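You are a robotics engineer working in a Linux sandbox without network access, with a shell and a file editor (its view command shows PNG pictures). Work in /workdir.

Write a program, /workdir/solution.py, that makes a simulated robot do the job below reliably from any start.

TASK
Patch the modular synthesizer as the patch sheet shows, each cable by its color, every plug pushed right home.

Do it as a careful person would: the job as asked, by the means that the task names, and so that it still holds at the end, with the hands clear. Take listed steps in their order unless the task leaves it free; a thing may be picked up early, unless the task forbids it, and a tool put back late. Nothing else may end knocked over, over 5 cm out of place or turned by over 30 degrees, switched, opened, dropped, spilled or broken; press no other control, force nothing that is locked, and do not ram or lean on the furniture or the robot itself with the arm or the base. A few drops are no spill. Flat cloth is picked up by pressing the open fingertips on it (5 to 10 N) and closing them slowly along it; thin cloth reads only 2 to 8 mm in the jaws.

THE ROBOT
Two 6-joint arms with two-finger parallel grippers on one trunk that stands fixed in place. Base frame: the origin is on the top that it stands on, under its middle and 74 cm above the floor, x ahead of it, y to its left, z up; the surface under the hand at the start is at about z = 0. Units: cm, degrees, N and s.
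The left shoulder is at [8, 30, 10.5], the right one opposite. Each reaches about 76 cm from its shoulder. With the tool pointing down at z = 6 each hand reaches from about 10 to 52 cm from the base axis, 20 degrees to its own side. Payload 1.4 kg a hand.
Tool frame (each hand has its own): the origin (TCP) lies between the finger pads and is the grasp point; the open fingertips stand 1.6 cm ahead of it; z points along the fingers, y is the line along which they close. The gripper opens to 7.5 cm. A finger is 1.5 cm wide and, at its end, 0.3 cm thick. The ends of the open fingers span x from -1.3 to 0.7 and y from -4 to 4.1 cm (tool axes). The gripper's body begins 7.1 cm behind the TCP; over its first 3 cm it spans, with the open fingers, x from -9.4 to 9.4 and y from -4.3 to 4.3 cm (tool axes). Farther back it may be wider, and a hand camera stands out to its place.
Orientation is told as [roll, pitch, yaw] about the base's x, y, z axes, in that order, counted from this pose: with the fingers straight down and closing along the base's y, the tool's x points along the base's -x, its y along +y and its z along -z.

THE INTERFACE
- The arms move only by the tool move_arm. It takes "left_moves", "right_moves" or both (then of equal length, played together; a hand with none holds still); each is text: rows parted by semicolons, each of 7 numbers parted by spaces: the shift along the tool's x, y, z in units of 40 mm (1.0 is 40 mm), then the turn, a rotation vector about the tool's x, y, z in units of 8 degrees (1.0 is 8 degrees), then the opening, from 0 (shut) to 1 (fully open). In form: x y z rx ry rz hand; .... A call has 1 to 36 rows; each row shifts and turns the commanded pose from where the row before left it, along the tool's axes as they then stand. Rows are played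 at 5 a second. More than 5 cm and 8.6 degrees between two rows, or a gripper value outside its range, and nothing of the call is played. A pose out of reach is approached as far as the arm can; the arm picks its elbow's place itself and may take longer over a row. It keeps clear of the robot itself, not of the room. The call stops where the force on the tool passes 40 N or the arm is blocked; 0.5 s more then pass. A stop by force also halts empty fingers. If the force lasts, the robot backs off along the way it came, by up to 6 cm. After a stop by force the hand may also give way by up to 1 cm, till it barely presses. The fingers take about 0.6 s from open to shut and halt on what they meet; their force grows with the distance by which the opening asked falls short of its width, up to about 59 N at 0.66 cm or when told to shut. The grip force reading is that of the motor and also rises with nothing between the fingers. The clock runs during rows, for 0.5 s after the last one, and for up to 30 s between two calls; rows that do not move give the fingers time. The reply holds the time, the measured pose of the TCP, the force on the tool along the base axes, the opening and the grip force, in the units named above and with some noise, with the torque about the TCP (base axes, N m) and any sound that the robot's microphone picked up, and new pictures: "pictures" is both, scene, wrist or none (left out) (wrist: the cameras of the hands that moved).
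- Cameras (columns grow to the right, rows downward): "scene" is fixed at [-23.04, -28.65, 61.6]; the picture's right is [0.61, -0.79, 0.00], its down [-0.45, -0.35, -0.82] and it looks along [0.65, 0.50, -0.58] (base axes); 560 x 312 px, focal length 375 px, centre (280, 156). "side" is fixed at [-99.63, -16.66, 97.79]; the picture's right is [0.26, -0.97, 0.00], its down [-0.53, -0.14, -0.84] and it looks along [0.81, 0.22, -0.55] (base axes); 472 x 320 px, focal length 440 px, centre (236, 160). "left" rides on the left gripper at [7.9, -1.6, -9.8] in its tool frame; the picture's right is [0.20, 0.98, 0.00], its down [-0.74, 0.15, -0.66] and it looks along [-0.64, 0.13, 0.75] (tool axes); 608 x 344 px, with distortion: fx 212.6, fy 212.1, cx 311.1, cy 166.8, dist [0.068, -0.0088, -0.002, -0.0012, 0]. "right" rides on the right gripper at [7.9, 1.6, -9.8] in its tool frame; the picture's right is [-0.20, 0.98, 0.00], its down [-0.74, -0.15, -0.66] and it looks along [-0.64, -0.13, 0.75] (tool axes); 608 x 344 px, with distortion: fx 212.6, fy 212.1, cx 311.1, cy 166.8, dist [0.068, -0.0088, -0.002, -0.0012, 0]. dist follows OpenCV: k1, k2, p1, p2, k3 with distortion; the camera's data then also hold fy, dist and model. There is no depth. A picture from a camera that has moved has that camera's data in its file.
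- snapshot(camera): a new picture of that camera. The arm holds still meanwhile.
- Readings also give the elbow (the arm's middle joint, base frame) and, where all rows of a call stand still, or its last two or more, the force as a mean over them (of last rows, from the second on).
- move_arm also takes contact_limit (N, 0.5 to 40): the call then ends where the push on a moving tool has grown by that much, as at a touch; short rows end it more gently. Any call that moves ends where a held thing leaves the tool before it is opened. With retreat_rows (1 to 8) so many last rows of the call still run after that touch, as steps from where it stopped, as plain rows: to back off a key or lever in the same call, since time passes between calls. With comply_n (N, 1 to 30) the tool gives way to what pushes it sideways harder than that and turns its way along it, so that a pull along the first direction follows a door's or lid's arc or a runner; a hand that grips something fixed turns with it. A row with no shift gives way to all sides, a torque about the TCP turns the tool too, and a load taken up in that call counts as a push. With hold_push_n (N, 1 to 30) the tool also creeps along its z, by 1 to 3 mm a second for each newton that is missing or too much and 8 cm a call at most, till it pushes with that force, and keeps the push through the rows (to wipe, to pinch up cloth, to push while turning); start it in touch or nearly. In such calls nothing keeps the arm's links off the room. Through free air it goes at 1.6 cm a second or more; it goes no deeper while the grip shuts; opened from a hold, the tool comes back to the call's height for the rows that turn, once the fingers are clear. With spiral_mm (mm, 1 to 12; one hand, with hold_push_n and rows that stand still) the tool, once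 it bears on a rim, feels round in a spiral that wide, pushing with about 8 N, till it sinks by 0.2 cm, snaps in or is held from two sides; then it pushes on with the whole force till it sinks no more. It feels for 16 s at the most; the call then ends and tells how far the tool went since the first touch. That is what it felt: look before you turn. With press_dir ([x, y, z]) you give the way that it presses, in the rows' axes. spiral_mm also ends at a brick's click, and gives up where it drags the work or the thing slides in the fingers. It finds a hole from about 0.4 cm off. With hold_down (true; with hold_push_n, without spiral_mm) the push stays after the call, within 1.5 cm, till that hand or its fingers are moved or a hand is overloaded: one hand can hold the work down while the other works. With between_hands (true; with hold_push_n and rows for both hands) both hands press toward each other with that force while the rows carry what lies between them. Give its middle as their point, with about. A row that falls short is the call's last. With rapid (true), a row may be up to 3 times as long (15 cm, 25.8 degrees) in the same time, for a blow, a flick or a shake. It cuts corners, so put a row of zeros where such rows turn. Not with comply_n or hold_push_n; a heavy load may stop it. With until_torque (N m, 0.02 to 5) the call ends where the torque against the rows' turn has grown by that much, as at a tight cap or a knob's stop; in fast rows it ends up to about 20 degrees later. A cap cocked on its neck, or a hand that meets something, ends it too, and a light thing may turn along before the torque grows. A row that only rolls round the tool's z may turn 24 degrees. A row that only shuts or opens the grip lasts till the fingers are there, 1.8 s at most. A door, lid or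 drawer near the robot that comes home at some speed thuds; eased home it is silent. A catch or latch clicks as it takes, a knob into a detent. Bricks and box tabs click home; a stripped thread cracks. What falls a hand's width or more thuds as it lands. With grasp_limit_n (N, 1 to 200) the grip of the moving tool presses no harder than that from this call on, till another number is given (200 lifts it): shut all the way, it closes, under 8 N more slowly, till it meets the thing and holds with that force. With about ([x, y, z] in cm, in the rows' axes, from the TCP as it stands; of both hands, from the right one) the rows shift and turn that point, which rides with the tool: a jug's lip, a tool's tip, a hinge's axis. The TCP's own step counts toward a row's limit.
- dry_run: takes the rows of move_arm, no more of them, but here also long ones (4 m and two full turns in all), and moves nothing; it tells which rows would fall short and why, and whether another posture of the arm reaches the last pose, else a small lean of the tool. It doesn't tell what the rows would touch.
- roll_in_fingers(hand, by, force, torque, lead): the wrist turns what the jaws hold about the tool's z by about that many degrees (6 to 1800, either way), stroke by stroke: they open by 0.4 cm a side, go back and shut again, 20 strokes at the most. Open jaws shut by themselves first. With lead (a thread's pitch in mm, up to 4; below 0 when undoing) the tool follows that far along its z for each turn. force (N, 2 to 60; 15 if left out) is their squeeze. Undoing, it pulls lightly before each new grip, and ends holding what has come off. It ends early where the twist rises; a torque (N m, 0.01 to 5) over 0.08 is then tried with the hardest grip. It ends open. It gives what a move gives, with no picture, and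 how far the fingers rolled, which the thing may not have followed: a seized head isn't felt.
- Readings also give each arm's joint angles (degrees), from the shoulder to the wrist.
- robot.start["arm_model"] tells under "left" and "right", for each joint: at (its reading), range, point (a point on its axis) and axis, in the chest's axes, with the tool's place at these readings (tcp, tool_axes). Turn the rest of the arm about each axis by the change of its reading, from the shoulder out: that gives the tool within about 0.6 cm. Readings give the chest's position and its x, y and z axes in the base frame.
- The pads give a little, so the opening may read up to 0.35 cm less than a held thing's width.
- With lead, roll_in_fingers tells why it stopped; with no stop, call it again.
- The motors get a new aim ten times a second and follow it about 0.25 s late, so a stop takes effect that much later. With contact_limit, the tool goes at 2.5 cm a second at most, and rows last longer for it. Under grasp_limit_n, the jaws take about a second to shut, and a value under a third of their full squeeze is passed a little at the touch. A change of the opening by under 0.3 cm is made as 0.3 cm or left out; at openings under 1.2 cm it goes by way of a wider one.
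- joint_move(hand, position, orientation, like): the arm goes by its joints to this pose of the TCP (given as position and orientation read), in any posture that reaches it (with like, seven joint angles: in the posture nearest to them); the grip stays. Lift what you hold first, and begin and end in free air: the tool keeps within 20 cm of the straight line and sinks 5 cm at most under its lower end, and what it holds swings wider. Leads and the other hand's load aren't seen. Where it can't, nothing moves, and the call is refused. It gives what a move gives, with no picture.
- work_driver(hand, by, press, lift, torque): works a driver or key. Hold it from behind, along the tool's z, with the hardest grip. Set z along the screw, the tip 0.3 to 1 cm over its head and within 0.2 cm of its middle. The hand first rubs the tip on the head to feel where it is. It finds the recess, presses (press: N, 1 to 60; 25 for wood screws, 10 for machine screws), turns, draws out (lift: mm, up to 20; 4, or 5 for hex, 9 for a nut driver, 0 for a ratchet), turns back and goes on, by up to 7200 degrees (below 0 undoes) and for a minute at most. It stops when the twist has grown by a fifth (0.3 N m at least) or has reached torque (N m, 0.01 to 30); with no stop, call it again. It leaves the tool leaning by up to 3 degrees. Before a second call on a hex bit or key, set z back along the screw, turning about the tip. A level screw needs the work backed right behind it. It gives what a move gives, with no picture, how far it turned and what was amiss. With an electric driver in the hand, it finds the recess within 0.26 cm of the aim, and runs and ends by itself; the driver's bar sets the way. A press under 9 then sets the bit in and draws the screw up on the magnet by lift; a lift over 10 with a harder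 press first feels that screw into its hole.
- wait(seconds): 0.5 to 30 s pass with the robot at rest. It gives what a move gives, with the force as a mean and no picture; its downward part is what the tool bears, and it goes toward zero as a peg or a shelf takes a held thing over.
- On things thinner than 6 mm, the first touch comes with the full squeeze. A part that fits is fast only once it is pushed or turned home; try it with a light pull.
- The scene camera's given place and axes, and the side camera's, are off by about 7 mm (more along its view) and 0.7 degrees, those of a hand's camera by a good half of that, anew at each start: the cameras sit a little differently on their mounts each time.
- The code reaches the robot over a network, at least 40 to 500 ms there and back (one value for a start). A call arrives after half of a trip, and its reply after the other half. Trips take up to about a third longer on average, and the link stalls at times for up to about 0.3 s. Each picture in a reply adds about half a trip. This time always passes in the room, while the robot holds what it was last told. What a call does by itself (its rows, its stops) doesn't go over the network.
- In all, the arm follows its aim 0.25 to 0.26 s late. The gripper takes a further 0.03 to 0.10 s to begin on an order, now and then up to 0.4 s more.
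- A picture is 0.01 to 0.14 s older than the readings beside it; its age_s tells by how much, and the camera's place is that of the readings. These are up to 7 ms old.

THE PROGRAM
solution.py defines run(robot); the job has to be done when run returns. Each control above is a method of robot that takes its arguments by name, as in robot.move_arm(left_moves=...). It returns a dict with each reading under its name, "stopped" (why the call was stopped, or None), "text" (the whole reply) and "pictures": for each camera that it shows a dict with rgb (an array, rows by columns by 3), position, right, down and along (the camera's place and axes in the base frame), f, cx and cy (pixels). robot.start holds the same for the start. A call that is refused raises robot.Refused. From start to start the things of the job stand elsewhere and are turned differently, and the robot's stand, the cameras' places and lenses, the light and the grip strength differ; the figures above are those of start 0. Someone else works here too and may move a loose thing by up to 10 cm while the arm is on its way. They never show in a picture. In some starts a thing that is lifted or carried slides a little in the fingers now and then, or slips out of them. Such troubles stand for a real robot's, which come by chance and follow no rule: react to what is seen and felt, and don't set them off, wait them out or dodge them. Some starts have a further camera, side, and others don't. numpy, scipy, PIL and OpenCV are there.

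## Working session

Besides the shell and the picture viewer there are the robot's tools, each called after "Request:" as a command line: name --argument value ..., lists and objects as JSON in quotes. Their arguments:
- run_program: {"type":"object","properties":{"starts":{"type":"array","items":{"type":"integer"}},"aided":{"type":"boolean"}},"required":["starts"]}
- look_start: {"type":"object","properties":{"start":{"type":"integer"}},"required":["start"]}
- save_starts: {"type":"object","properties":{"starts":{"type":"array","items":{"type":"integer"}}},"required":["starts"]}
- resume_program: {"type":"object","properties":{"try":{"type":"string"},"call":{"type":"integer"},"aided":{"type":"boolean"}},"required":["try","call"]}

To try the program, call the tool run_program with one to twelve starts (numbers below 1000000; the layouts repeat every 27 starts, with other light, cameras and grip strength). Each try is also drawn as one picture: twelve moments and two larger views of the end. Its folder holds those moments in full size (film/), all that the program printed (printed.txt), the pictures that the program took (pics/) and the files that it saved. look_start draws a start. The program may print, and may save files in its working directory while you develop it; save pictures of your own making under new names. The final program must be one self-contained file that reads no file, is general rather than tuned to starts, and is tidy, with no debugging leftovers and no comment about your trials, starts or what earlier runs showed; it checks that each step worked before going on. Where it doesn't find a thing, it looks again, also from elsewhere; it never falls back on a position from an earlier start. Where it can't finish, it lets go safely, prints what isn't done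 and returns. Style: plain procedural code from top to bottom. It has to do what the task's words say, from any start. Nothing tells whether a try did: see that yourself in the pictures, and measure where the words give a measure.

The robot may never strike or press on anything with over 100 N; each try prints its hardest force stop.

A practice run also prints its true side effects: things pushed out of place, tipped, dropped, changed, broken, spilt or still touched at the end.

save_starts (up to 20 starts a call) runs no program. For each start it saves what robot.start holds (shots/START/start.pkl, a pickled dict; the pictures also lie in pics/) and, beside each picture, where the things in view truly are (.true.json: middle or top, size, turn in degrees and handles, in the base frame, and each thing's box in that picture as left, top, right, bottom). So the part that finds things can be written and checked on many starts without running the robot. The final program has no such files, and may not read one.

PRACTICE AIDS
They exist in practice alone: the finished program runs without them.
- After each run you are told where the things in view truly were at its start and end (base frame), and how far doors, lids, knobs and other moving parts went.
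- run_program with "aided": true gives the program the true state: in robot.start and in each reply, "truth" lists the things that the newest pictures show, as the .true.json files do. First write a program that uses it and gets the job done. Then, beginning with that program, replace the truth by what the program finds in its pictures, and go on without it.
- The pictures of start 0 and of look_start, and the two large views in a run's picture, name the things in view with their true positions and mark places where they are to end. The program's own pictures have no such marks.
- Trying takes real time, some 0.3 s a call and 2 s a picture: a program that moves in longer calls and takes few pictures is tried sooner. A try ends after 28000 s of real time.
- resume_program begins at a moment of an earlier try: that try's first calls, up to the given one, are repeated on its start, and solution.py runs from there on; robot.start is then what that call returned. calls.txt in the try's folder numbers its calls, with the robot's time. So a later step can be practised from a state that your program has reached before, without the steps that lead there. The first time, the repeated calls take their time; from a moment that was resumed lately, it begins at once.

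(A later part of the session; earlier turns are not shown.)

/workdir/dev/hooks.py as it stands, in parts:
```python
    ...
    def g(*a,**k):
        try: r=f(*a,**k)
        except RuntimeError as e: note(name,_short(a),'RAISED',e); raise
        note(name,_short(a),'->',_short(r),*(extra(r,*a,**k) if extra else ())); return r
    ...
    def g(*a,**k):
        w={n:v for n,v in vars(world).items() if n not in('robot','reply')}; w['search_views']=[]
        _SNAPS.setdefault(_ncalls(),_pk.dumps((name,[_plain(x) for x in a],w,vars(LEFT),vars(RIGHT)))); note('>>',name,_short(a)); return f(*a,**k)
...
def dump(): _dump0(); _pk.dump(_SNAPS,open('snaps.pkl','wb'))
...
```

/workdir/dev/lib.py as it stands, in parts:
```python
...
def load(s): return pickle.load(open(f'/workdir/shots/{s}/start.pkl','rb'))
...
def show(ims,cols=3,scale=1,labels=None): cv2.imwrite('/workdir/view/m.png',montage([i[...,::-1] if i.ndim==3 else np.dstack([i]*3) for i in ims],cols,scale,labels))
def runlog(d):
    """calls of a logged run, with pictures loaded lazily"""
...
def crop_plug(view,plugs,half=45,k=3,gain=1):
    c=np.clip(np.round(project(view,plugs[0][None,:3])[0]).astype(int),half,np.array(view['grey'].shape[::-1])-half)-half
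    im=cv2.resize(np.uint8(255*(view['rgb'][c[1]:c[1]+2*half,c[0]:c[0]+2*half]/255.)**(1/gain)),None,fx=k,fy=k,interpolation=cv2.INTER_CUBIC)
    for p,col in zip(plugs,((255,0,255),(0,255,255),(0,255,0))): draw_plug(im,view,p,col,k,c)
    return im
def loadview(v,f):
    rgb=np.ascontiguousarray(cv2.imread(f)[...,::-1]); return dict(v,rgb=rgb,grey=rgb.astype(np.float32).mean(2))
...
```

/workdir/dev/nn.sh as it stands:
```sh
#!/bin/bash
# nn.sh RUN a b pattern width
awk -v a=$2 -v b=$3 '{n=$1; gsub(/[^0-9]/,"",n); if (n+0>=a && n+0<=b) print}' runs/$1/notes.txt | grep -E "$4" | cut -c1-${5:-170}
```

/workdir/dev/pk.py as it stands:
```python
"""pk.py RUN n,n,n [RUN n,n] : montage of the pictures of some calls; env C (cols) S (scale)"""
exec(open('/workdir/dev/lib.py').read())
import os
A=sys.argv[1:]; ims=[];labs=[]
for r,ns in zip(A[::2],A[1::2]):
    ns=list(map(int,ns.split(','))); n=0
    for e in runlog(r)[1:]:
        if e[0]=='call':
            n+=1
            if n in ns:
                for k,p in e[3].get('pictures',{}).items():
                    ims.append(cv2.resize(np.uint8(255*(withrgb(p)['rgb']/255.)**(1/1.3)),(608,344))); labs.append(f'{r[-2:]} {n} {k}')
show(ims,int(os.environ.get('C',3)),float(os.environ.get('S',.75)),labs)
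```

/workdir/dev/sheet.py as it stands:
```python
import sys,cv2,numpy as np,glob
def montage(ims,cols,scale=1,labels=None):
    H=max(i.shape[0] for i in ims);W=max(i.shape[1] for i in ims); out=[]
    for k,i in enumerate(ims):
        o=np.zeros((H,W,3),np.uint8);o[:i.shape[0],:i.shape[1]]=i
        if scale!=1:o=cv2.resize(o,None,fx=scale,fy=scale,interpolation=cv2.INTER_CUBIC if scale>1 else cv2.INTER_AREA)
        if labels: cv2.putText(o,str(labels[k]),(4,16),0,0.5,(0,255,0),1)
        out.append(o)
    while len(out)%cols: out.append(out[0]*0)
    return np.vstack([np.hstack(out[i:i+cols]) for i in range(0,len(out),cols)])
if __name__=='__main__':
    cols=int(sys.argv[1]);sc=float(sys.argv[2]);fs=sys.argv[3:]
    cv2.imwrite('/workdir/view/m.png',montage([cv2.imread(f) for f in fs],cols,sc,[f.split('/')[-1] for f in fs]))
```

```bash
cd /workdir && dev/nn.sh 039_start24 353 392 'STOP|take|locate|lay_down|plug_in|back_off|close_on|refit|bear' 260 | sed 's/  */ /g'
```

```text
[353 t930] plug_in [green [out 1]] -> None
[353 t930] >> plug_in [green [in 6]]
[358 t945] refit_plug [view- green [51.39 40.55 0.7 -0.1 0.99 -0.04] [ 0.35 -0. -0.94]] -> [[51.41 40.33 0.71 -0.1 0.99 -0.04] 0.98]
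[358 t945] refit_plug [view- green [51.39 40.55 0.7 -0.1 0.99 -0.04] [ 0.83 0.2 -0.52]] -> [[51.36 40.73 0.71 -0.09 1. -0.03] 0.81]
[358 t945] locate [green] -> [[51.39 40.55 0.6 -0.11 0.99 0. ]] [([45.0, 23.5, 6.2], -117.0, 2), ([50.3, 41.0, 0.6], -173.0, 90)]
[359 t951] refit_plug [view+ green [51.39 40.55 0.6 -0.11 0.99 0. ] [0. 0. 1.]] -> [[51.47 40.25 0.6 -0.14 0.99 0. ] 0.90]
[360 t953] refit_plug [view+ green [51.47 40.25 0.6 -0.14 0.99 0. ] [0. 0. 1.]] -> [[51.46 40.28 0.6 -0.13 0.99 0. ] 0.79]
[364 t959] close_on [left [51.46 40.28 0.6 -0.13 0.99 0. ] True] -> None [ 0.21 0.06 1.01 1. -0. -0. ] 1.06 z4.4 al-90 sd-0 ht1 slant90/90 w1.06 F1 g51
[364 t959] take [<left s90 t0 c1.8 [51.39 40.55 0.6 -0.11 0.99 0. ]> green] -> None [ 0.21 0.06 1.01 1. -0. -0. ] 1.06
[368 t970] ## bear z0.9 al-90 sd0 ht0 slant90/90 w1.12 F1 g13 => z1.3 al-83 sd77 ht33 slant87/90 w1.12 F4 g14
[369 t970] refit_plug [view- green [51.47 45.9 0.6 -0.26 0.97 0. ] [0. 0. 1.]] -> [[51.48 44.62 0.6 -0.18 0.98 0. ] 0.46]
[370 t973] refit_plug [view- green [51.48 44.62 0.6 -0.18 0.98 0. ] [0. 0. 1.]] -> [[51.6 44.46 0.6 -0.16 0.99 0. ] 0.10]
[370 t973] ## take_anew z4.4 al-90 sd-0 ht1 slant90/90 w1.06 F1 g51 RAISED the plug is not where it was
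[370 t973] plug_in [green [in 6]] RAISED the plug is not where it was
[373 t977] back_off [left [in 6]] -> None
[373 t977] >> plug_in [green [in 6]]
[376 t984] refit_plug [view- green [51.48 40.82 0.62 -0.12 0.99 -0.01] [ 0.02 -0.2 -0.98]] -> [[51.48 40.69 0.65 -0.13 0.99 -0.01] 0.80]
[376 t984] refit_plug [view- green [51.48 40.82 0.62 -0.12 0.99 -0.01] [ 0.52 0.11 -0.85]] -> [[51.51 40.87 0.65 -0.12 0.99 -0.01] 0.90]
[376 t984] locate [green] -> [[51.48 40.82 0.6 -0.13 0.99 0. ]] [([45.0, 23.5, 6.2], -117.0, 1), ([50.5, 41.2, 0.6], -173.0, 90)]
[377 t988] refit_plug [view+ green [51.48 40.82 0.6 -0.13 0.99 0. ] [0. 0. 1.]] -> [[51.6 40.61 0.6 -0.13 0.99 0. ] 0.83]
[378 t990] refit_plug [view+ green [51.6 40.61 0.6 -0.13 0.99 0. ] [0. 0. 1.]] -> [[51.64 40.66 0.6 -0.13 0.99 0. ] 0.78]
[382 t997] close_on [left [51.64 40.66 0.6 -0.13 0.99 0. ] True] -> None [ 0.27 0.04 0.93 1. -0. -0. ] 1.06 z4.2 al-90 sd-0 ht1 slant90/90 w1.06 F-2 g51
[382 t997] take [<left s90 t0 c1.9 [51.48 40.82 0.6 -0.13 0.99 0. ]> green] -> None [ 0.27 0.04 0.93 1. -0. -0. ] 1.06
[386 t1007] ## bear z1.0 al-90 sd-1 ht0 slant90/90 w1.12 F-0 g13 => z1.2 al-90 sd65 ht34 slant81/90 w1.12 F3 g13
[387 t1008] refit_plug [view- green [43.7 45.95 0.6 -0.5 0.87 0. ] [0. 0. 1.]] -> [[43.92 45.51 0.6 -0.46 0.89 0. ] -0.06]
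[387 t1008] ## take_anew z4.2 al-90 sd-0 ht1 slant90/90 w1.06 F-2 g51 RAISED the plug is not where it was
[387 t1008] plug_in [green [in 6]] RAISED the plug is not where it was
[390 t1013] back_off [left [in 6]] -> None
[390 t1013] >> plug_in [green [in 6]]
```

```bash
cd /workdir && cat > dev/t64.py <<'E'
import re,glob,math,collections
rows=[]
for d in sorted(glob.glob('/workdir/runs/039_start*')):
    L=open(d+'/notes.txt').read().split('\n')
    for i,l in enumerate(L):
        if '## take_anew' in l:
            b=next(x for x in L[i::-1] if '## bear' in x)
            m=re.findall(r'z(\S+) al(\S+) sd(\S+) ht(\d+) slant(\S+)/(\S+) w(\S+) F(\S+) g(\d+)',b)
            if len(m)<2: continue
            (z0,_,_,h0,s0,*_),(z1,al,sd,h1,s1,_,w,F,g)=m
            t=math.hypot(float(al),float(sd))
            rows.append((d[-2:],l.split()[0],int(h0),int(s0),float(z0),int(h1),round(t),float(z1),F,g,'X' if 'RAISED' in l else 'ok'))
print(len(rows))
for r in rows:
    if r[0]!='26' and not (r[0]=='24' and int(r[1][1:])>430): print(*r,'slant~',r[6]-r[5])
E
python3 dev/t64.py | awk 'NR<=48'
```

```text
112
20 [90 10 101 0.8 34 110 1.2 4 13 ok slant~ 76
20 [137 20 110 0.6 33 106 1.0 3 13 ok slant~ 73
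20 [191 1 -92 0.6 34 109 1.1 6 14 ok slant~ 75
20 [270 0 90 0.8 33 116 1.4 4 14 ok slant~ 83
20 [311 0 90 0.8 33 106 1.0 3 13 ok slant~ 73
20 [351 10 77 0.9 32 110 1.2 5 13 ok slant~ 78
20 [393 0 90 0.8 33 112 1.2 4 14 ok slant~ 79
21 [67 10 79 1.1 32 111 1.2 5 14 ok slant~ 79
21 [113 10 82 1.7 36 96 1.7 7 10 ok slant~ 60
21 [192 11 -77 0.9 32 110 1.2 4 14 ok slant~ 78
21 [236 1 89 0.7 33 109 1.1 4 14 ok slant~ 76
21 [282 29 119 0.6 32 109 1.1 4 10 ok slant~ 77
21 [385 1 91 0.9 33 111 1.2 5 14 ok slant~ 78
21 [429 1 89 0.8 33 107 1.0 4 15 ok slant~ 74
21 [471 1 91 1.0 32 108 1.1 4 14 X slant~ 76
22 [38 1 89 0.6 33 106 1.0 7 14 ok slant~ 73
22 [79 11 81 0.8 34 106 1.0 6 15 ok slant~ 72
22 [245 1 89 0.7 33 106 1.0 5 12 ok slant~ 73
22 [286 18 -73 0.7 33 106 1.0 7 12 ok slant~ 73
22 [329 10 100 0.6 34 116 1.4 7 15 ok slant~ 82
22 [439 10 85 1.0 34 114 1.3 7 15 ok slant~ 80
23 [35 1 89 0.6 34 106 1.0 5 15 ok slant~ 72
23 [77 40 134 0.7 34 119 1.5 5 16 X slant~ 85
23 [99 19 109 0.6 34 106 1.0 5 11 ok slant~ 72
23 [139 24 26 6.6 23 1 6.2 17 27 X slant~ -22
23 [203 1 103 0.9 34 106 1.0 5 10 ok slant~ 72
23 [245 1 90 1.0 34 109 1.1 4 15 ok slant~ 75
23 [288 0 89 0.8 33 108 1.1 5 12 ok slant~ 75
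23 [339 11 79 0.6 34 108 1.1 5 15 ok slant~ 74
23 [390 1 -100 0.8 34 109 1.1 6 11 ok slant~ 75
23 [490 0 89 1.1 32 118 1.4 6 16 ok slant~ 86
24 [41 1 90 0.6 34 107 1.0 6 13 ok slant~ 73
24 [85 1 88 0.7 34 108 1.1 7 13 ok slant~ 74
24 [131 30 120 0.6 33 116 1.4 4 13 ok slant~ 83
24 [183 32 124 1.0 33 130 2.0 8 12 X slant~ 97
24 [209 18 71 0.6 34 106 1.0 6 13 ok slant~ 72
24 [223 18 72 0.7 34 103 0.9 7 12 ok slant~ 69
24 [237 17 72 0.8 34 101 0.9 9 12 ok slant~ 67
24 [264 19 71 0.9 34 105 1.0 8 12 ok slant~ 71
24 [278 18 72 0.8 34 105 1.0 7 12 ok slant~ 71
24 [370 0 90 0.9 33 113 1.3 4 14 X slant~ 80
24 [387 0 90 1.0 34 111 1.2 3 13 X slant~ 77
24 [404 0 90 0.9 34 114 1.3 4 13 X slant~ 80
24 [421 20 110 0.6 34 106 1.0 5 10 X slant~ 72
25 [76 0 90 0.6 33 110 1.1 4 13 ok slant~ 77
25 [130 10 100 0.7 33 114 1.3 4 14 ok slant~ 81
25 [247 10 -80 0.8 34 108 1.0 4 13 X slant~ 74
```

```bash
cd /workdir && cat > dev/t65.py <<'E'
import re,glob,math,numpy as np
def vec(s): return np.array([float(x) for x in s.split()])
out=[]
for d in sorted(glob.glob('/workdir/runs/039_start*')):
    L=open(d+'/notes.txt').read().split('\n')
    for i,l in enumerate(L):
        if '## take_anew' not in l: continue
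        back=L[i::-1]
        bi=next(k for k,x in enumerate(back) if '## bear' in x)
        pi=next(k for k,x in enumerate(back) if '>> plug_in' in x)
        loc=next((x for x in back[:pi] if 'locate' in x),None); tk=next((x for x in back[:pi] if '] take [' in x),None)
        if bi>pi or not loc: continue
        T=eval(loc[loc.rindex('[(') :]) if '[(' in loc else []
        st=[np.array(t[0]) for t in T if 6.1<t[0][2]<6.4]
        if not st or 'in ' not in back[pi].split('[')[-1]: continue
        R=[x for x in back[:bi][::-1] if 'refit_plug' in x]
        if not R: continue
        p0=vec(re.search(r'c\S+ \[([^\]]*)\]',tk)[1]); p1=vec(re.search(r'view. \w+ \[([^\]]*)\]',R[0])[1]); p2=vec(re.search(r'-> \[\[([^\]]*)\]',R[-1])[1]); sc=R[-1].split()[-1][:-1]
        t=st[0]; r=lambda p:np.hypot(*(p[:2]-t[:2])); az=lambda v:np.degrees(np.arctan2(v[1],v[0])); w=lambda a:(a+180)%360-180
        out.append((r(p1)-r(p0),f"{d[-2:]} {l.split()[0]} r {r(p0):.0f}->{r(p1):.0f} z{p0[2]:.1f} swing {w(az(p1-t)-az(p0[:3]-t)):.0f} head {w(az(p0[3:])-az(p0[:3]-t)):.0f}->{w(az(p1[3:])-az(p1[:3]-t)):.0f} slide {(p2-p1)[:3]@p1[3:]:.1f} sc{sc} {'X' if 'RAISED' in l else ''}") if False else (r(p1)-r(p0),f"{d[-2:]} {l.split()[0]} r {r(p0):.0f}->{r(p1):.0f} z{p0[2]:.1f} swing {w(az(p1[:3]-t)-az(p0[:3]-t)):.0f} head {w(az(p0[3:])-az(p0[:3]-t)):.0f}->{w(az(p1[3:])-az(p1[:3]-t)):.0f} slide {(p2-p1)[:3]@p1[3:]:.1f} sc{sc} {'X' if 'RAISED' in l else ''}"))
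for _,s in sorted(out): print(s)
E
python3 dev/t65.py
```

```text
20 [191 r 19->17 z0.9 swing 64 head -0->-60 slide 1.0 sc0.68 
42 [140 r 23->21 z0.6 swing 19 head 1->-42 slide 0.4 sc0.75 
27 [396 r 19->19 z0.8 swing 15 head -18->-74 slide -0.4 sc0.72 
27 [271 r 19->19 z0.9 swing 84 head 40->-56 slide 0.5 sc0.77 
24 [264 r 18->18 z0.6 swing -6 head -32->-46 slide -0.2 sc0.78 
24 [278 r 18->18 z0.6 swing -6 head -32->-46 slide -0.2 sc0.77 
24 [237 r 18->19 z0.6 swing 14 head -14->-73 slide -0.3 sc0.81 
24 [223 r 18->19 z0.6 swing 14 head -14->-73 slide -0.4 sc0.80 
24 [209 r 18->19 z0.6 swing 14 head -14->-73 slide -0.4 sc0.81 
25 [435 r 15->16 z0.6 swing -57 head 15->66 slide -0.4 sc0.71 
23 [203 r 15->17 z1.8 swing 76 head 38->-55 slide 0.1 sc0.67 
41 [206 r 16->19 z1.5 swing 39 head 12->-51 slide 0.2 sc0.71 
23 [390 r 18->20 z0.7 swing -42 head 5->52 slide -0.7 sc0.63 
25 [647 r 15->18 z0.7 swing -9 head -32->-57 slide 1.1 sc0.87 
37 [222 r 17->20 z0.9 swing 83 head 40->-52 slide 0.1 sc0.68 
22 [439 r 13->17 z0.9 swing -26 head 32->66 slide 1.0 sc0.96 
24 [387 r 18->22 z0.6 swing 24 head 28->27 slide -0.5 sc-0.06 X
27 [1294 r 18->22 z1.4 swing -25 head -20->37 slide 0.5 sc0.82 
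37 [344 r 14->18 z0.6 swing -21 head 17->40 slide -0.6 sc0.44 
27 [1145 r 17->21 z0.6 swing 15 head 16->30 slide -0.2 sc0.55 
24 [183 r 13->18 z1.1 swing 84 head 65->-63 slide 1.1 sc0.87 X
37 [75 r 14->19 z0.9 swing 21 head 14->36 slide 0.2 sc0.81 
24 [939 r 16->20 z0.6 swing 31 head 17->27 slide -0.7 sc0.03 X
20 [270 r 19->24 z0.6 swing 17 head 33->20 slide -1.5 sc0.48 
25 [319 r 13->18 z0.6 swing 7 head 31->31 slide -2.2 sc0.35 
24 [370 r 18->23 z0.6 swing 4 head 27->31 slide -1.4 sc0.10 X
27 [1123 r 10->15 z0.7 swing -12 head 26->76 slide 0.3 sc0.73 X
25 [281 r 17->23 z0.6 swing 19 head 23->27 slide -0.8 sc-0.06 X
25 [662 r 15->20 z0.7 swing -11 head -32->-41 slide 1.0 sc0.78 
20 [351 r 16->22 z1.2 swing -19 head -41->-73 slide 0.4 sc0.64 
21 [192 r 13->19 z1.4 swing 21 head 10->-41 slide 0.6 sc0.32 
25 [556 r 14->19 z0.8 swing -9 head 26->64 slide 0.5 sc0.74 
24 [85 r 14->20 z0.8 swing -4 head -31->-54 slide 0.5 sc0.89 
21 [67 r 12->18 z1.4 swing -42 head -5->35 slide -0.3 sc0.78 
25 [576 r 14->20 z0.8 swing -2 head 26->57 slide 0.6 sc0.84 
25 [303 r 13->20 z0.6 swing 17 head 31->37 slide -0.4 sc0.49 
24 [921 r 15->22 z0.8 swing 8 head 15->21 slide -0.2 sc0.09 X
20 [90 r 11->18 z1.1 swing 24 head 7->-62 slide 0.3 sc0.76 
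21 [282 r 12->19 z0.6 swing 14 head 35->54 slide -0.2 sc0.36 
24 [456 r 14->22 z0.6 swing 34 head 29->22 slide -0.8 sc-0.05 X
25 [264 r 14->22 z0.6 swing 25 head 34->27 slide -0.9 sc0.09 X
22 [286 r 12->20 z0.7 swing -5 head 42->41 slide -0.1 sc0.57 
24 [904 r 12->20 z0.6 swing 25 head 38->24 slide -0.5 sc0.08 X
24 [896 r 12->20 z0.6 swing 22 head 38->27 slide -2.7 sc0.38 
24 [421 r 14->22 z0.6 swing 10 head 35->28 slide -1.1 sc-0.06 X
25 [247 r 14->23 z0.6 swing 13 head 33->26 slide -0.9 sc-0.05 X
37 [450 r 8->16 z1.1 swing -37 head 34->103 slide 0.6 sc0.66 
24 [404 r 13->22 z0.6 swing 15 head 40->27 slide -1.1 sc-0.05 X
24 [439 r 13->23 z0.6 swing 27 head 41->15 slide -1.9 sc-0.03 X
37 [466 r 8->18 z1.1 swing -23 head 34->73 slide -0.3 sc0.67 
37 [574 r 10->20 z1.2 swing -15 head 34->75 slide 0.6 sc0.79 
24 [874 r 11->21 z0.9 swing 16 head 34->21 slide -0.6 sc-0.04 X
23 [99 r 9->20 z0.6 swing 7 head 11->-46 slide -0.1 sc0.85 
41 [506 r 9->19 z0.9 swing -15 head -47->-62 slide 0.4 sc0.87 
25 [76 r 10->20 z0.6 swing 31 head 28->33 slide -3.2 sc0.45 
21 [471 r 10->20 z1.7 swing 27 head -22->-81 slide 0.7 sc0.70 X
22 [79 r 8->19 z1.1 swing -14 head -58->-51 slide -0.2 sc0.73 
23 [288 r 10->21 z1.9 swing 38 head 5->-54 slide 0.4 sc0.60 
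24 [838 r 11->22 z0.6 swing 33 head 46->21 slide -0.8 sc-0.06 X
21 [385 r 9->21 z2.2 swing -6 head -13->53 slide 0.4 sc0.67 
24 [533 r 5->17 z1.3 swing -28 head 37->67 slide 0.2 sc0.73 
24 [857 r 10->22 z0.7 swing 38 head 49->17 slide -0.8 sc-0.04 X
27 [152 r 8->20 z2.0 swing 2 head -0->-53 slide 0.0 sc0.75 
23 [77 r 7->20 z0.8 swing 37 head 36->-46 slide 1.1 sc0.93 X
23 [490 r 6->20 z1.6 swing 25 head 77->55 slide 0.4 sc0.81 
```

```bash
cd /workdir && dev/nn.sh 039_start26 15 130 'watched|take \[|size_up' 150 | sed 's/  */ /g' | head -30; cat > dev/shows.py <<'E'
"""shows.py RUN [first] [count]: crops of the show views with prior (magenta) and fit (cyan)"""
exec(open('/workdir/dev/lib.py').read())
def shows(run):
    L=runlog(run); last=None
    for e in L[1:]:
        if e[0]=='call':
            for n,p in e[3].get('pictures',{}).items():
                if n in('left','right'): last=p
        if e[0]=='keep' and e[1]=='watched':
            k=e[2]; v=loadview(k['view'],last['file']); v['free']=np.unpackbits(k['own'])[:v['grey'].size].reshape(v['grey'].shape)
            yield k,v
if __name__=='__main__' and len(sys.argv)>1:
    ims=[];labs=[]
    for run,a,n in zip(*[iter(sys.argv[1:])]*3):
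        for k,v in [x for x in shows(run) if x[0]['n']>=int(a)][:int(n)]:
            ims.append(crop_plug(v,[k['plug'],k['fit']],half=55,k=3,gain=1.3)); labs.append(f"{run[-2:]} {k['n']} {k['score']:.2f}")
    show(ims,4,1,labs)
E
cd dev && python3 shows.py 039_start26 0 12
```

```text
[25 t83] take [<right s90 t0 c1.8 [ 22.3 -10.97 0.6 -0.89 -0.46 0. ]> yellow] -> None [0. 0.01 0.89 1. 0. 0.01] 1.07
[38 t118] watched 0.09 slant 55->76.5 along -1.65 face 0.13 tilt 29/28
[41 t132] watched 0.17 slant 55->78.0 along -1.21 face 0.65 tilt 29/28
[44 t146] watched 0.13 slant 55->84.8 along -1.10 face 0.14 tilt 33/29
[44 t146] size_up RAISED the plug is not to be seen in the fingers
[58 t181] take [<right s56 t34 c4.6 [ 23.8 -31.1 0.6 -1. -0.1 0. ]> yellow] -> None [ 0.01 -0.08 1.22 0.82 0. 0.57] 1.07
[61 t198] watched 0.24 slant 55->52.6 along -0.64 face -0.24 tilt 31/30
[64 t212] watched 0.28 slant 55->60.1 along -0.65 face -0.36 tilt 29/30
[67 t226] watched 0.36 slant 55->100.6 along -0.45 face 0.41 tilt 43/30
[80 t266] watched 0.15 slant 55->84.9 along -1.50 face 0.97 tilt 33/29
[83 t282] watched 0.27 slant 55->86.9 along -0.67 face -0.47 tilt 61/55
[86 t296] watched 0.11 slant 55->73.5 along -0.96 face -0.21 tilt 29/29
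[86 t296] size_up RAISED the plug is not to be seen in the fingers
[100 t330] take [<right s56 t34 c2.6 [ 21.33 -33.6 0.6 -0.99 -0.13 0. ]> yellow] -> None [ 0.12 -0.02 1.29 0.82 0. 0.57] 1.04
[103 t347] watched 0.06 slant 55->63.7 along -0.92 face -0.49 tilt 29/30
[106 t364] watched 0.45 slant 55->93.2 along -0.63 face 0.09 tilt 64/55
[119 t402] watched -0.00 slant 53->58.3 along -0.78 face -0.57 tilt 29/31
[122 t413] watched 0.30 slant 53->48.9 along 0.54 face 0.07 tilt 20/17
[125 t427] watched -0.02 slant 53->53.1 along -0.50 face -0.34 tilt 31/31
[125 t427] size_up RAISED the plug is not to be seen in the fingers
```

View /workdir/view/m.png

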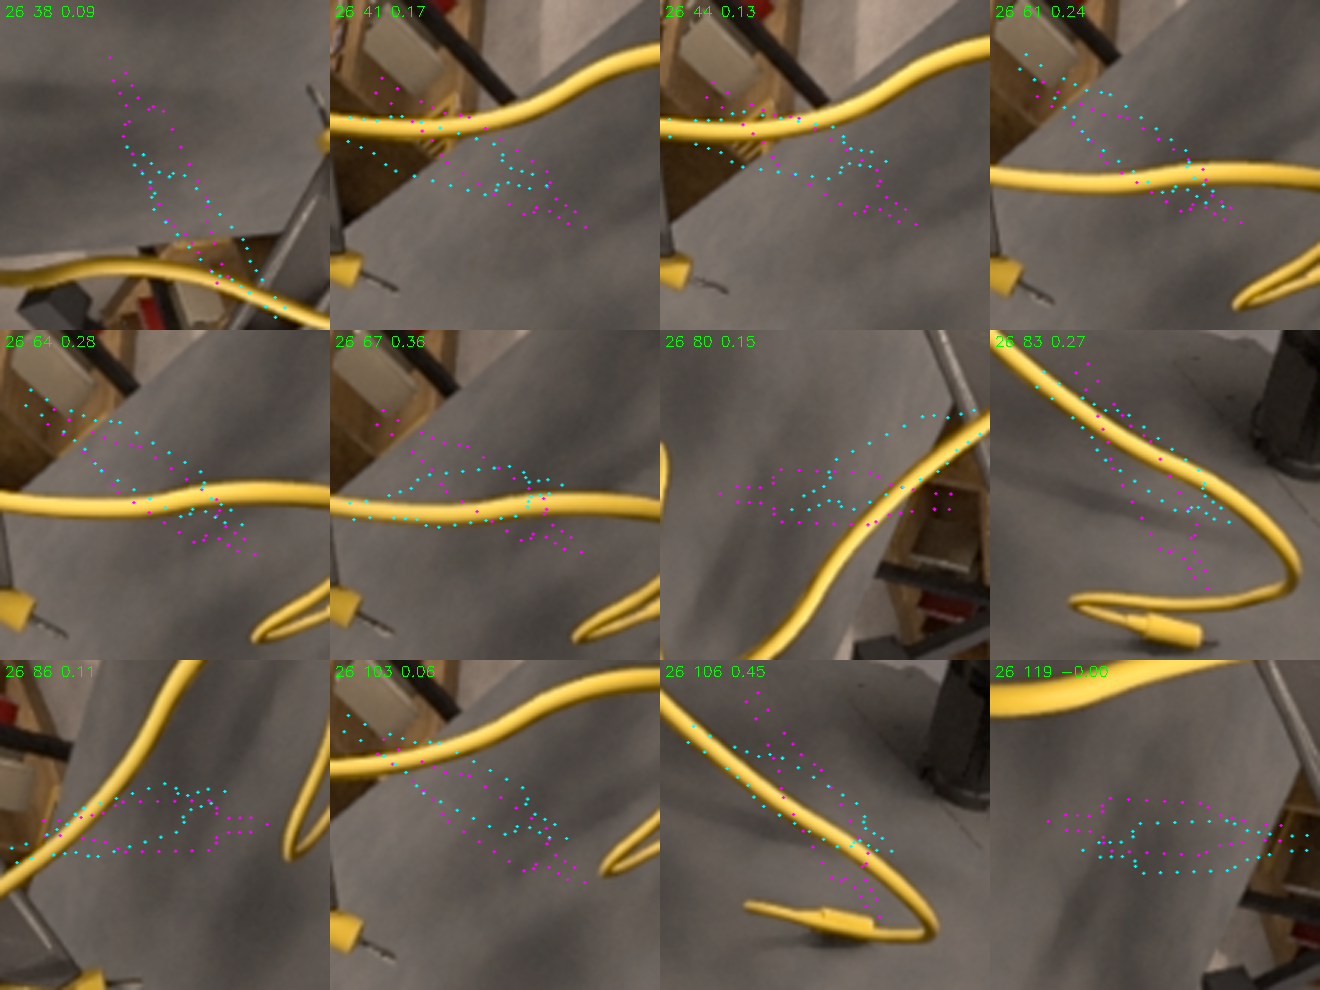

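```bash
cd /workdir && dev/nn.sh 039_start26 0 22 'see|panel|calib|locate' 190 | sed 's/  */ /g'; echo; dev/nn.sh 039_start27 0 18 'see|panel|calib|locate' 190 | sed 's/  */ /g'; cd dev; python3 pk.py 039_start26 2,3,4,5,6,7,8,9,10
```

```text
[0 t0] panel_near [view- [ 46.41 -10.83 -45. ]] -> [ 46.43 -10.89 -43.94] [ 0.01 -0.06 1.06]
[2 t10] see left 31 [-0.34 0.22 -0.05] 4.65
[3 t14] see left 25 [-0.14 -0.64 -0.38] 0.33
[4 t17] see left 24 [-0.01 0.11 0.34] 0.36
[4 t17] calibrate [left] -> None
[6 t30] see right 14 [-1.66 3.34 -1.28] 2.10
[7 t33] see right 13 [-0.62 -0.57 0.46] 0.62
[8 t36] see right 19 [-0.13 -0.37 -0.29] 0.57
[8 t36] calibrate [right] -> None
[9 t39] see right 7 [-0.14 0.27 0.06] 1.11
[11 t50] see left - [0. 0. 0.] 0.00
[13 t60] see right - [0. 0. 0.] 0.00
[16 t60] panel_near [view- [ 46.43 -10.89 -43.94]] -> [ 46.43 -10.89 -43.92] [-0. 0.01 0.02]
[18 t66] see right - [0. 0. 0.] 0.00
[19 t70] see right 22 [ 0.11 -0.21 -0.05] 0.11
[19 t70] locate [yellow] -> [[ 22.3 -10.97 0.6 -0.89 -0.46 0. ]] [([23.0, -10.1, 0.6], -64.0, 90), ([24.6, -13.6, 0.6], -64.0, 90)]
[20 t74] see right - [0. 0. 0.] 0.00
[21 t76] see right - [0. 0. 0.] 0.00

[0 t0] panel_near [view- [ 43.59 10.38 -135. ]] -> [ 43.46 10.28 -135.26] [-0.13 -0.11 -0.26]
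[2 t10] see right 17 [ 0.8 0.04 -0.77] 4.22
[3 t13] see right 28 [0.19 0.2 0.73] 2.44
[4 t16] see right 22 [ 0.1 0.17 -0.04] 0.25
[4 t16] calibrate [right] -> None
[6 t26] see left 22 [ 0.19 -0.41 0.43] 2.12
[7 t30] see left 30 [ 0.07 -0.01 0.14] 0.22
[8 t35] see left 24 [-0.2 -0.08 -0.24] 0.61
[8 t35] calibrate [left] -> None
[9 t38] see left - [0. 0. 0.] 0.00
[10 t38] panel_near [view- [ 43.46 10.28 -135.26]] -> [ 43.48 10.29 -135.22] [0.01 0.02 0.04]
[12 t42] see left - [0. 0. 0.] 0.00
[13 t44] see left - [0. 0. 0.] 0.00
[13 t44] locate [yellow] -> [[37.08 34.25 0.6 -0.7 0.72 0. ] [39.81 36.95 0.6 -0.69 0.73 0. ]] [([39.9, 37.4, 0.6], -134.0, 90), ([37.3, 34.7, 0.6], -134.0, 90)]
[14 t49] see left 10 [ 0.19 -0.06 0.06] 0.12
[15 t51] see left 7 [0.05 0.05 0.03] 0.28
[18 t56] see left - [0. 0. 0.] 0.00
```

View /workdir/view/m.png

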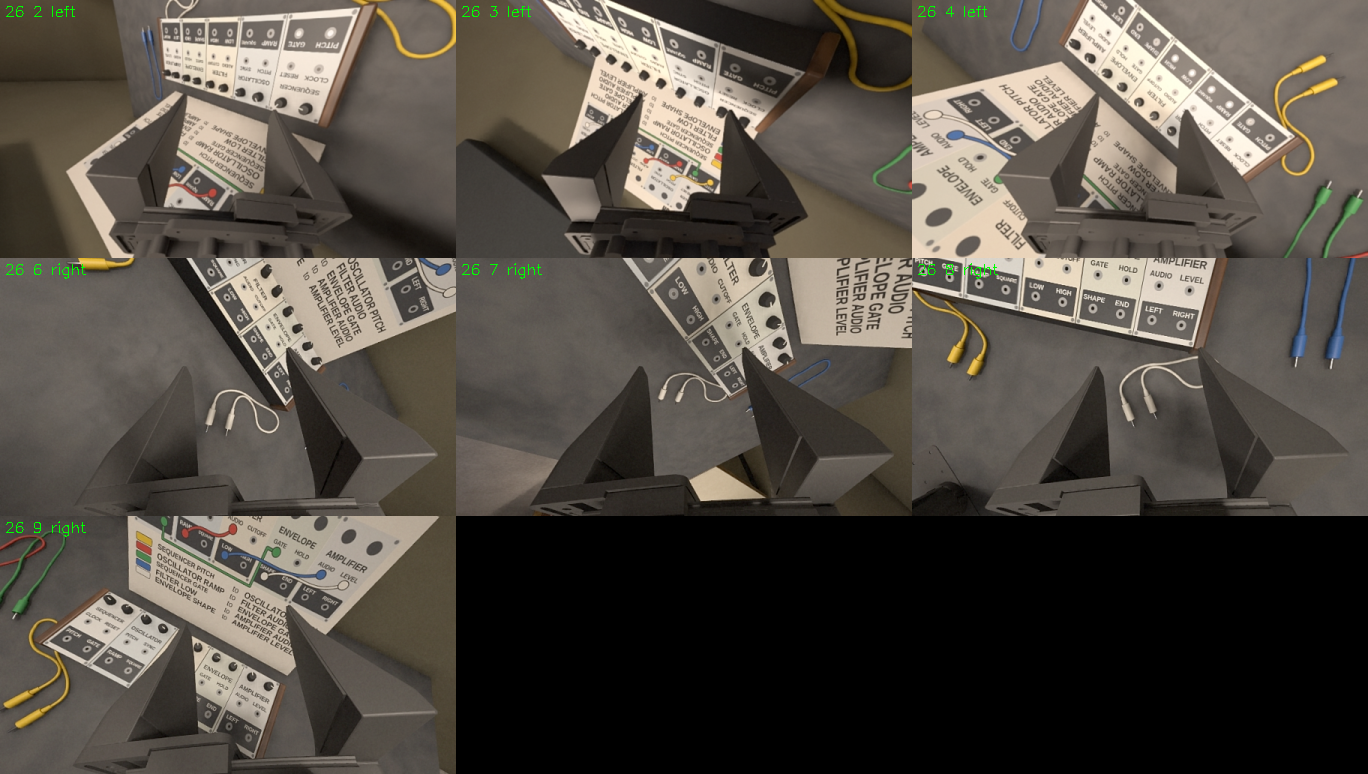

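```bash
cd /workdir && cat > dev/t66.py <<'E'
exec(open('/workdir/dev/lib.py').read())
for d in sorted(glob.glob('/workdir/runs/039_start*')):
    L=pickle.load(open(d+'/log.pkl','rb')); K=[e[2]['state'] for e in L if e[0]=='keep' and e[1]=='see']
    T=L[0][1].get('truth'); T=T.get('things') if isinstance(T,dict) else T
    s=[t for t in T if 'synth' in t['name']]
    for i in ((0,1,2,3,5,60) if d.endswith('26') else (5,)):
        st=K[min(i,len(K)-1)]
        print(d[-2:],i,'panel',st[:3],'true',s[0]['centre'][:2] if s else '',s[0]['yaw'] if s else '','Lb',st[33:38].round(1),'Rb',st[68:73].round(1),'Lo',st[3:9].round(1),'Ro',st[38:44].round(1))
E
python3 dev/t66.py | sed 's/  */ /g'
```

```text
19 5 panel [ 46.94 -10.36 -48.52] true [46.8, -10.6] -49.0 Lb [-0.2 0.1 0. 0.2 -0.6] Rb [ 0.1 -0.1 -0.1 -0.2 -0.3] Lo [-0.1 0.2 0.3 -0.5 -1.1 0.3] Ro [-0. 0. 0. -1. -0.4 2.5]
20 5 panel [ 47.86 -28.07 -86.89] true [48.2, -28.3] -87.0 Lb [ 0.1 0.2 0. 0.1 -0.2] Rb [ 0.2 -0.1 -0. 0. -0.3] Lo [-0. -0.2 0.2 1.4 -0.8 -1.2] Ro [ 0.1 0.4 -0.3 0.8 -0.4 1.9]
21 5 panel [ 48.53 4.76 -87.84] true [48.9, 5.0] -88.0 Lb [ 0.3 -0.1 -0.1 0.1 -0.5] Rb [-0.1 0.1 -0. -0.3 -0.4] Lo [ 0.3 0.4 0.4 1.5 0.9 -0.7] Ro [-0.1 0.3 -0.2 0.1 0.4 -0.4]
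22 5 panel [ 41.08 -8.74 -44.46] true [40.4, -9.1] -45.0 Lb [ 0.7 -0.1 -0.1 0. -0.7] Rb [-0.4 0. 0.3 -0.4 -0.6] Lo [-0.1 0.1 0.7 0.7 -3.3 -0.2] Ro [ 0.5 0.6 -0.8 -2.3 -1.2 -2.5]
23 5 panel [ 41.91 8.69 -136.2 ] true Lb [ 0. 0.2 0.2 0.5 -0.7] Rb [-0.1 -0.1 -0. -0.1 -0.6] Lo [ 0.3 0.4 -0.4 -0.4 1.4 -0.3] Ro [-0. -0. -0.1 -0.8 0.4 -0.9]
24 5 panel [ 39.99 10.54 -132.7 ] true Lb [-0.1 0.5 0.1 0.1 -0.2] Rb [-0.1 -0. -0.1 -0.5 -0.5] Lo [ 0.8 -0.1 -1.2 -1.4 2.8 -0.7] Ro [-0.5 -0.2 0.2 -2.8 -1.6 -1.9]
25 5 panel [ 46.28 -29.93 -88.54] true [45.7, -29.8] -88.0 Lb [-0.4 0.1 0. 0.3 -0.2] Rb [ 0.2 -0.1 -0. 0. -0.1] Lo [-0. -0.2 -0.1 -2.5 0.2 -2.2] Ro [-0.5 -0.1 -0.3 -1.1 -0.8 2.2]
26 0 panel [ 47.26 -11.78 -44.22] true [46.2, -12.0] -44.0 Lb [-0.1 0.2 0. 0.1 -0.2] Rb [0. 0. 0. 0. 0.] Lo [-0.1 -0.3 -0.3 -1.8 -0.9 2.4] Ro [0. 0. 0. 0. 0. 0.]
26 1 panel [ 47.44 -12.01 -44.11] true [46.2, -12.0] -44.0 Lb [-0.2 0.2 0. 0.3 -0.5] Rb [0. 0. 0. 0. 0.] Lo [-0.2 0.5 -0.5 -2.5 -0.8 2.2] Ro [0. 0. 0. 0. 0. 0.]
26 2 panel [ 47.16 -11.9 -44.05] true [46.2, -12.0] -44.0 Lb [-0.1 0.2 0. 0.2 -0.6] Rb [0. 0. 0. 0. 0.] Lo [-0.2 0.2 0.2 -2.8 -0.8 2. ] Ro [0. 0. 0. 0. 0. 0.]
26 3 panel [ 48.85 -14.14 -43.63] true [46.2, -12.0] -44.0 Lb [ 1.2 -2.2 0.1 0.2 -0.6] Rb [-1.6 2.8 -0.2 -0.2 0.3] Lo [ 0.2 0.3 0.1 -2.8 -0.8 2. ] Ro [ 0.8 0.4 0.9 -0.5 1.2 -0.8]
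26 5 panel [ 49.14 -14.26 -43.27] true [46.2, -12.0] -44.0 Lb [ 1.2 -2.6 0.1 0.2 -0.6] Rb [-1.6 3.2 -0.3 0.2 0.1] Lo [ 0.6 0.3 0.1 -2.8 -0.8 1.9] Ro [ 0.4 -0.4 0.7 0.5 1.7 -1.3]
26 60 panel [ 49.14 -14.26 -43.27] true [46.2, -12.0] -44.0 Lb [ 1.2 -2.6 0.1 0.2 -0.6] Rb [-1.8 2.5 -0.2 -0.1 -0.2] Lo [ 0.6 0.3 0.1 -2.8 -0.8 1.9] Ro [ 1.2 -0.4 0.1 0.4 1.3 -0.3]
27 5 panel [ 40.7 10.37 -135.58] true [41.3, 10.8] -135.0 Lb [ 0.4 -0.1 0. 0.1 -0.5] Rb [ 0. 0.1 -0. 0. -0.1] Lo [-0.3 0.3 0.1 1.7 0.3 -1.1] Ro [ 0.6 0.3 -0.1 1.8 3.8 2.1]
37 5 panel [ 45.61 -29.36 -91.24] true [45.4, -29.0] -91.0 Lb [-0.7 -0.2 0. 0.3 -0.6] Rb [ 0.6 0.3 -0. 0.2 -0.2] Lo [-0.2 -0.1 -0.4 -1.7 0.3 3.3] Ro [-0.1 0.2 0.2 -0.2 2.5 0.9]
41 5 panel [ 48.2 -17.25 -43.88] true [48.9, -16.7] -43.0 Lb [ 0.2 0.3 0.1 0.2 -0.2] Rb [-0.1 -0.2 0.3 -0.4 -0.4] Lo [ 0.1 -0.1 -0.2 1.6 1.4 0.2] Ro [ 0.4 0.7 -0.6 3.1 1.8 4. ]
42 5 panel [ 46.38 -14.52 -47.83] true [47.1, -14.6] -48.0 Lb [-0.5 -0.1 -0.1 0.1 -0.4] Rb [ 0.3 0.3 0. -0.3 -0.4] Lo [-0.2 0. 0.3 -0.1 -1.2 0.5] Ro [-0.1 0.2 0.2 2. 0.3 -0.1]
```

```bash
cd /workdir && dev/nn.sh 039_start27 28 135 'watched|set_down|take \[|find_jack|check_held' 200 | sed 's/  */ /g; s/set_down \[left \[[^]]*\]//' | cut -c1-175
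```

```text
[28 t77] check_held [left] -> None [-0.07 0.08 1.17 0.83 0. 0.56] [([31.1, 39.3, 0.6], -130.0, 90), ([27.9, 34.7, 0.6], -120.0, 90)]
[32 t93] watched 0.82 slant 56->56.0 along 0.24 face 0.63 tilt 14/14
[34 t96] check_held [left] -> None [-0.43 0.15 1.68 0.83 -0. 0.56] [([49.6, 25.4, 11.8], -100.0, 1), ([42.1, 31.7, 0.8], -104.0, 81)]
[37 t102]  -5.58] -> [49.84 26.45 4.9 ] rel [-0.2 1.14 -0.1 ] z7.6 al-3 sd0 [([49.7, 27.0, 7.6], -99.0, 3)]
[43 t116]  -5.58] -> [50.09 25.82 4.91] rel [ 0.11 0.53 -0.09] z7.6 al-1 sd0 [([49.8, 26.4, 7.6], -98.0, 1)]
[47 t128]  -5.58] -> [50.14 25.63 4.88] rel [ 0.18 0.35 -0.12] z7.6 al-1 sd0 [([49.9, 26.2, 7.6], -99.0, 1)]
[51 t139]  -5.58] -> [49.84 25.99 4.91] rel [-0.15 0.68 -0.09] z7.6 al-1 sd0 [([49.6, 26.5, 7.6], -98.0, 1)]
[56 t152]  -5.58] -> [50.47 25.32 4.79] rel [ 0.54 0.07 -0.21] z7.4 al-2 sd0 [([50.2, 25.9, 7.4], -99.0, 2)]
[62 t166]  -5.58] -> [49.84 25.69 4.9 ] rel [-0.12 0.38 -0.1 ] z7.6 al-1 sd0 [([49.6, 26.2, 7.6], -99.0, 1)]
[62 t166] find_jack [left [out 0] -5.58] -> False
[66 t181] watched 0.88 slant 56->56.1 along -0.33 face 0.11 tilt 29/29
[68 t183] check_held [left] -> None [-0.56 0.19 1.74 0.83 -0. 0.56] [([49.5, 25.3, 11.6], -100.0, 1), ([41.7, 30.2, 0.9], -107.0, 71)]
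[71 t189]  -5.58] -> [49.77 26.2 4.95] rel [-0.25 0.87 -0.05] z7.5 al-3 sd0 [([49.5, 26.7, 7.5], -99.0, 3)]
[77 t203]  -5.58] -> [50.06 25.88 4.97] rel [ 0.08 0.59 -0.03] z7.6 al-1 sd0 [([49.7, 26.4, 7.6], -98.0, 1)]
[81 t214]  -5.58] -> [50.4 25.37 4.96] rel [ 0.46 0.11 -0.04] z7.6 al-1 sd0 [([50.0, 25.9, 7.6], -99.0, 1)]
[87 t229]  -5.58] -> [49.94 25.52 4.96] rel [-0.01 0.22 -0.04] z7.6 al-2 sd0 [([49.6, 26.1, 7.6], -99.0, 2)]
[91 t240]  -5.58] -> [50.57 25.55 4.95] rel [ 0.61 0.31 -0.05] z7.6 al-1 sd0 [([50.2, 26.1, 7.6], -99.0, 1)]
[97 t255]  -5.58] -> [49.69 25.94 4.96] rel [-0.29 0.61 -0.04] z7.6 al-2 sd0 [([49.3, 26.4, 7.6], -99.0, 2)]
[97 t255] find_jack [left [out 0] -5.58] -> False
[101 t269] watched 0.81 slant 56->57.6 along 0.12 face -0.14 tilt 25/25
[103 t272] check_held [left] -> None [-0.5 0.16 1.61 0.84 -0. 0.54] [([49.7, 25.3, 12.3], -100.0, 0), ([41.5, 29.1, 0.9], -95.0, 73)]
[106 t277]  -5.58] -> [49.82 26.12 4.98] rel [-0.19 0.8 -0.02] z7.6 al-2 sd0 [([49.7, 26.6, 7.6], -100.0, 2)]
[110 t289]  -5.58] -> [50.24 25.66 5.01] rel [0.27 0.39 0.01] z7.6 al-1 sd0 [([50.0, 26.2, 7.6], -99.0, 1)]
[116 t303]  -5.58] -> [50.33 25.65 5. ] rel [ 0.36 0.39 -0. ] z7.6 al-1 sd0 [([50.1, 26.2, 7.6], -99.0, 1)]
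[120 t314]  -5.58] -> [49.96 25.83 5. ] rel [-0.01 0.53 -0. ] z7.6 al-1 sd0 [([49.8, 26.3, 7.6], -99.0, 1)]
[124 t326]  -5.58] -> [50.47 25.31 4.6 ] rel [ 0.54 0.06 -0.4 ] z7.2 al-1 sd0 [([50.3, 25.8, 7.2], -99.0, 1)]
[124 t326] find_jack [left [out 0] -5.58] -> True
```

```bash
cd /workdir && cat > dev/t67.py <<'E'
import re,glob,math,numpy as np,pickle
np.set_printoptions(suppress=True,precision=2,linewidth=200)
def vec(s): return np.array([float(x) for x in s.split()])
def face(h): return -h[0]*h[5]+h[2]*h[3]
def slant(h): return math.degrees(math.atan2(h[3],h[5]))
rows=[]
for d in sorted(glob.glob('/workdir/runs/03[789]_start*')):
    if d.endswith('t26'): continue
    prior=None
    for l in open(d+'/notes.txt'):
        if '] close_on' in l and 'RAISED' not in l:
            prior=vec(re.search(r'-> None \[([^\]]*)\]',l)[1]); grounded='True]' in l; shows=0; pecks=0
        elif 'watched' in l: shows+=1; sc=float(l.split()[3])
        elif '] check_held' in l: held=vec(re.search(r'-> None \[([^\]]*)\]',l)[1]); arm=re.search(r'\[(left|right)\]',l)[1]
        elif '] set_down' in l and 'rel' in l: rel=vec(re.search(r'rel \[([^\]]*)\]',l)[1]); pecks+=1; al=re.search(r' al(\S+) sd',l); al=float(al[1]) if al else np.nan
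        elif '] find_jack' in l and 'True' in l:
            rows.append((d[-11:],arm,grounded,face(prior),face(held),slant(prior),slant(held),rel[0],rel[1],pecks-1,al))
pickle.dump(rows,open('/workdir/dev/rows67.pkl','wb'))
for g in (True,False):
    A=np.array([r[3:] for r in rows if r[2]==g],float); print('grounded',g,len(A),'mean',np.nanmean(A,0),'sd',np.nanstd(A,0))
    X=np.c_[np.ones(len(A)),A[:,1]-A[:,0],np.radians(A[:,3]-A[:,2])]; c=np.linalg.lstsq(X,A[:,4],rcond=None)[0]; print(' along ~',c,'resid',(A[:,4]-X@c).std())
    X=np.c_[np.ones(len(A)),A[:,1]-1,A[:,0]-1,np.radians(A[:,3]-56),np.radians(A[:,2]-56)]; c=np.linalg.lstsq(X,A[:,4],rcond=None)[0]; print(' along ~',c,'resid',(A[:,4]-X@c).std())
import collections
G=collections.defaultdict(list)
for r in rows: G[r[0],r[1]].append(r)
for k,v in G.items():
    if len(v)>2: print(k[0][-9:],k[1][0],'along',np.array([r[7] for r in v]).round(1),'dface',np.array([r[4]-r[3] for r in v]).round(1))
E
python3 dev/t67.py | sed 's/  */ /g'
```

```text
grounded True 173 mean [ 1. 1.18 55.81 59.93 0.08 0.01 2.22 -0.99] sd [0.04 0.28 1.94 4.55 0.27 0.07 2.05 1.57]
 along ~ [-0.04 0.71 -0.09] resid 0.17986933574521705
 along ~ [-0.04 0.71 -0.7 -0.08 0.24] resid 0.17978925663081405
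grounded False 23 mean [ 0.77 1.11 56.23 58.06 0.05 0.05 2. -2.48] sd [0.09 0.35 6.32 7.58 0.26 0.09 2. 7.63]
 along ~ [-0.08 0.44 -0.58] resid 0.22146227351493766
 along ~ [ 0.16 0.37 0.51 -0.92 -0.44] resid 0.17571890630836948
37_start6 r along [ 0. 0.2 0.1 0.1 0.6 0.1 0.3 -0.2 0.2 -0. ] dface [ 0.2 0.1 0.2 0.1 0.5 -0.1 0.3 -0. 0.1 0.1]
37_start8 l along [ 0.3 -0. 0.3] dface [ 0.3 -0.1 0.1]
37_start8 r along [ 0.1 0. 0.1 -0.1 0.4 0.3 -0.2] dface [-0. -0.3 -0.1 -0.1 0.2 0.3 -0. ]
8_start10 r along [ 0.5 0.3 0.1 0.3 0. 0.2 0. 0.2 0. -0. ] dface [ 0.4 0.4 0.3 0.2 0.1 0.1 -0.1 0.1 0.1 0.1]
8_start11 l along [ 0.2 0. -0.1 0.1 -0.2 0.2 -0. 0.1 -0.3 0.3] dface [ 0.4 0.3 0.2 0.1 -0. 0.4 0.1 -0. -0.2 0.4]
8_start12 r along [-0.5 -0.4 -0.3 0.7 -0. 0.4 0.6 0.4 0.5 -0.2 0.4] dface [-0.1 -0.1 -0.2 -0.3 0.1 0.6 0.8 0.5 0.5 0.7 0.5]
8_start14 r along [-0.1 0.2 0.2 0.4 0.3 0.5 0.3 0.4] dface [0.2 0.3 0.4 0.4 0.7 0.8 0.5 0.5]
8_start15 r along [-0.4 -0.2 0.2 -0.1 -0.1 -0.1 -0. -0.5 -0.2] dface [-0.1 -0.1 0.3 0. 0.2 0. 0.1 -0.2 0.1]
8_start16 r along [-0.5 0.3 0.2 0.1 -0.2 0. 0.2 0.2 0.2 0.2] dface [-0.1 0.4 0.4 0.4 0.1 0.1 0.3 0.5 0.4 0.3]
8_start17 r along [ 0. -0.1 -0. -0.2 -0.1 -0.1 -0.3 -0.3 -0.3] dface [ 0.7 -0. -0.1 -0.2 -0.1 -0.3 -0. 0.1 -0.2]
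38_start9 r along [-0. 0. 0.1 0.3 -0.2 -0. 0.3 0.1 0.1 0. ] dface [ 0.4 0.4 0.1 0. 0. 0.2 0.4 0.2 0.1 -0.1]
9_start20 r along [-0.2 -0.1 -0. 0.2 0.2 -0.1 0.1 -0.1 0.2 -0.3] dface [-0.1 0. 0.2 0.3 0.2 -0. 0.1 -0.1 0.2 0.2]
9_start21 l along [ 0.3 0.3 0.1 0. 0.4 -0. ] dface [ 0.4 0.1 0.8 -0.1 0.4 -0. ]
9_start21 r along [ 0.1 0.1 -0.1 0.2] dface [0. 0. 0.1 0.7]
9_start22 r along [ 0.2 -0.1 -0. -0. 0. 0.1 0. -0.2] dface [0.4 0.1 0.1 0.2 0.2 0.2 0.4 0. ]
9_start23 l along [ 0.2 0.1 0.4 0.2 0.3 -0.2 0.2 0.2 -0.2 -0.5] dface [ 0.4 0.1 0.5 0.2 0.3 -0.2 0.2 0.2 0.1 -0.5]
9_start24 l along [ 0.1 0.2 0.3 0.5 0.4 0.3 0.5 0.1 -0.1] dface [0.5 0.3 0.6 0.4 0.5 0.4 0.6 0.3 0. ]
9_start25 r along [ 0.1 0.2 0.6 0.3 0.2 0.4 0.4 0.5 -0.1] dface [0.2 0.3 0.6 0.3 0.1 0.2 0.5 0.6 0.2]
9_start27 l along [ 0.5 -0.1 0.5 0.3 0.5 0.6 0.8 0.3 -0.6 -0.2 -0.1] dface [ 0.6 0.7 0.5 0.1 0.3 0.5 0.8 0.5 -0.4 -0.1 0.2]
9_start37 r along [-0.3 -0.3 -0.5 -0.4 -0.4 -0.2 -0.4 -0. -0.1 -0.2] dface [-0.2 -0. -0.5 -0.3 -0.2 -0.1 -0.2 -0.1 0. -0. ]
9_start41 r along [ 0.3 0.6 -0.1 -0.2 -0. -0.2 0.2 -0.2 -0.4 0.5 0.2] dface [ 1.2 1.3 0. 0.3 0.2 -0.1 0.5 0.5 -0. 0.5 0.4]
9_start42 r along [ 0.1 -0.2 -0.1 -0. -0.1 -0.1 0.1 0.1 0.3 -0.1] dface [ 0.2 0.9 0. 0.1 -0. 0.1 0.2 0.2 0.3 0.1]
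```

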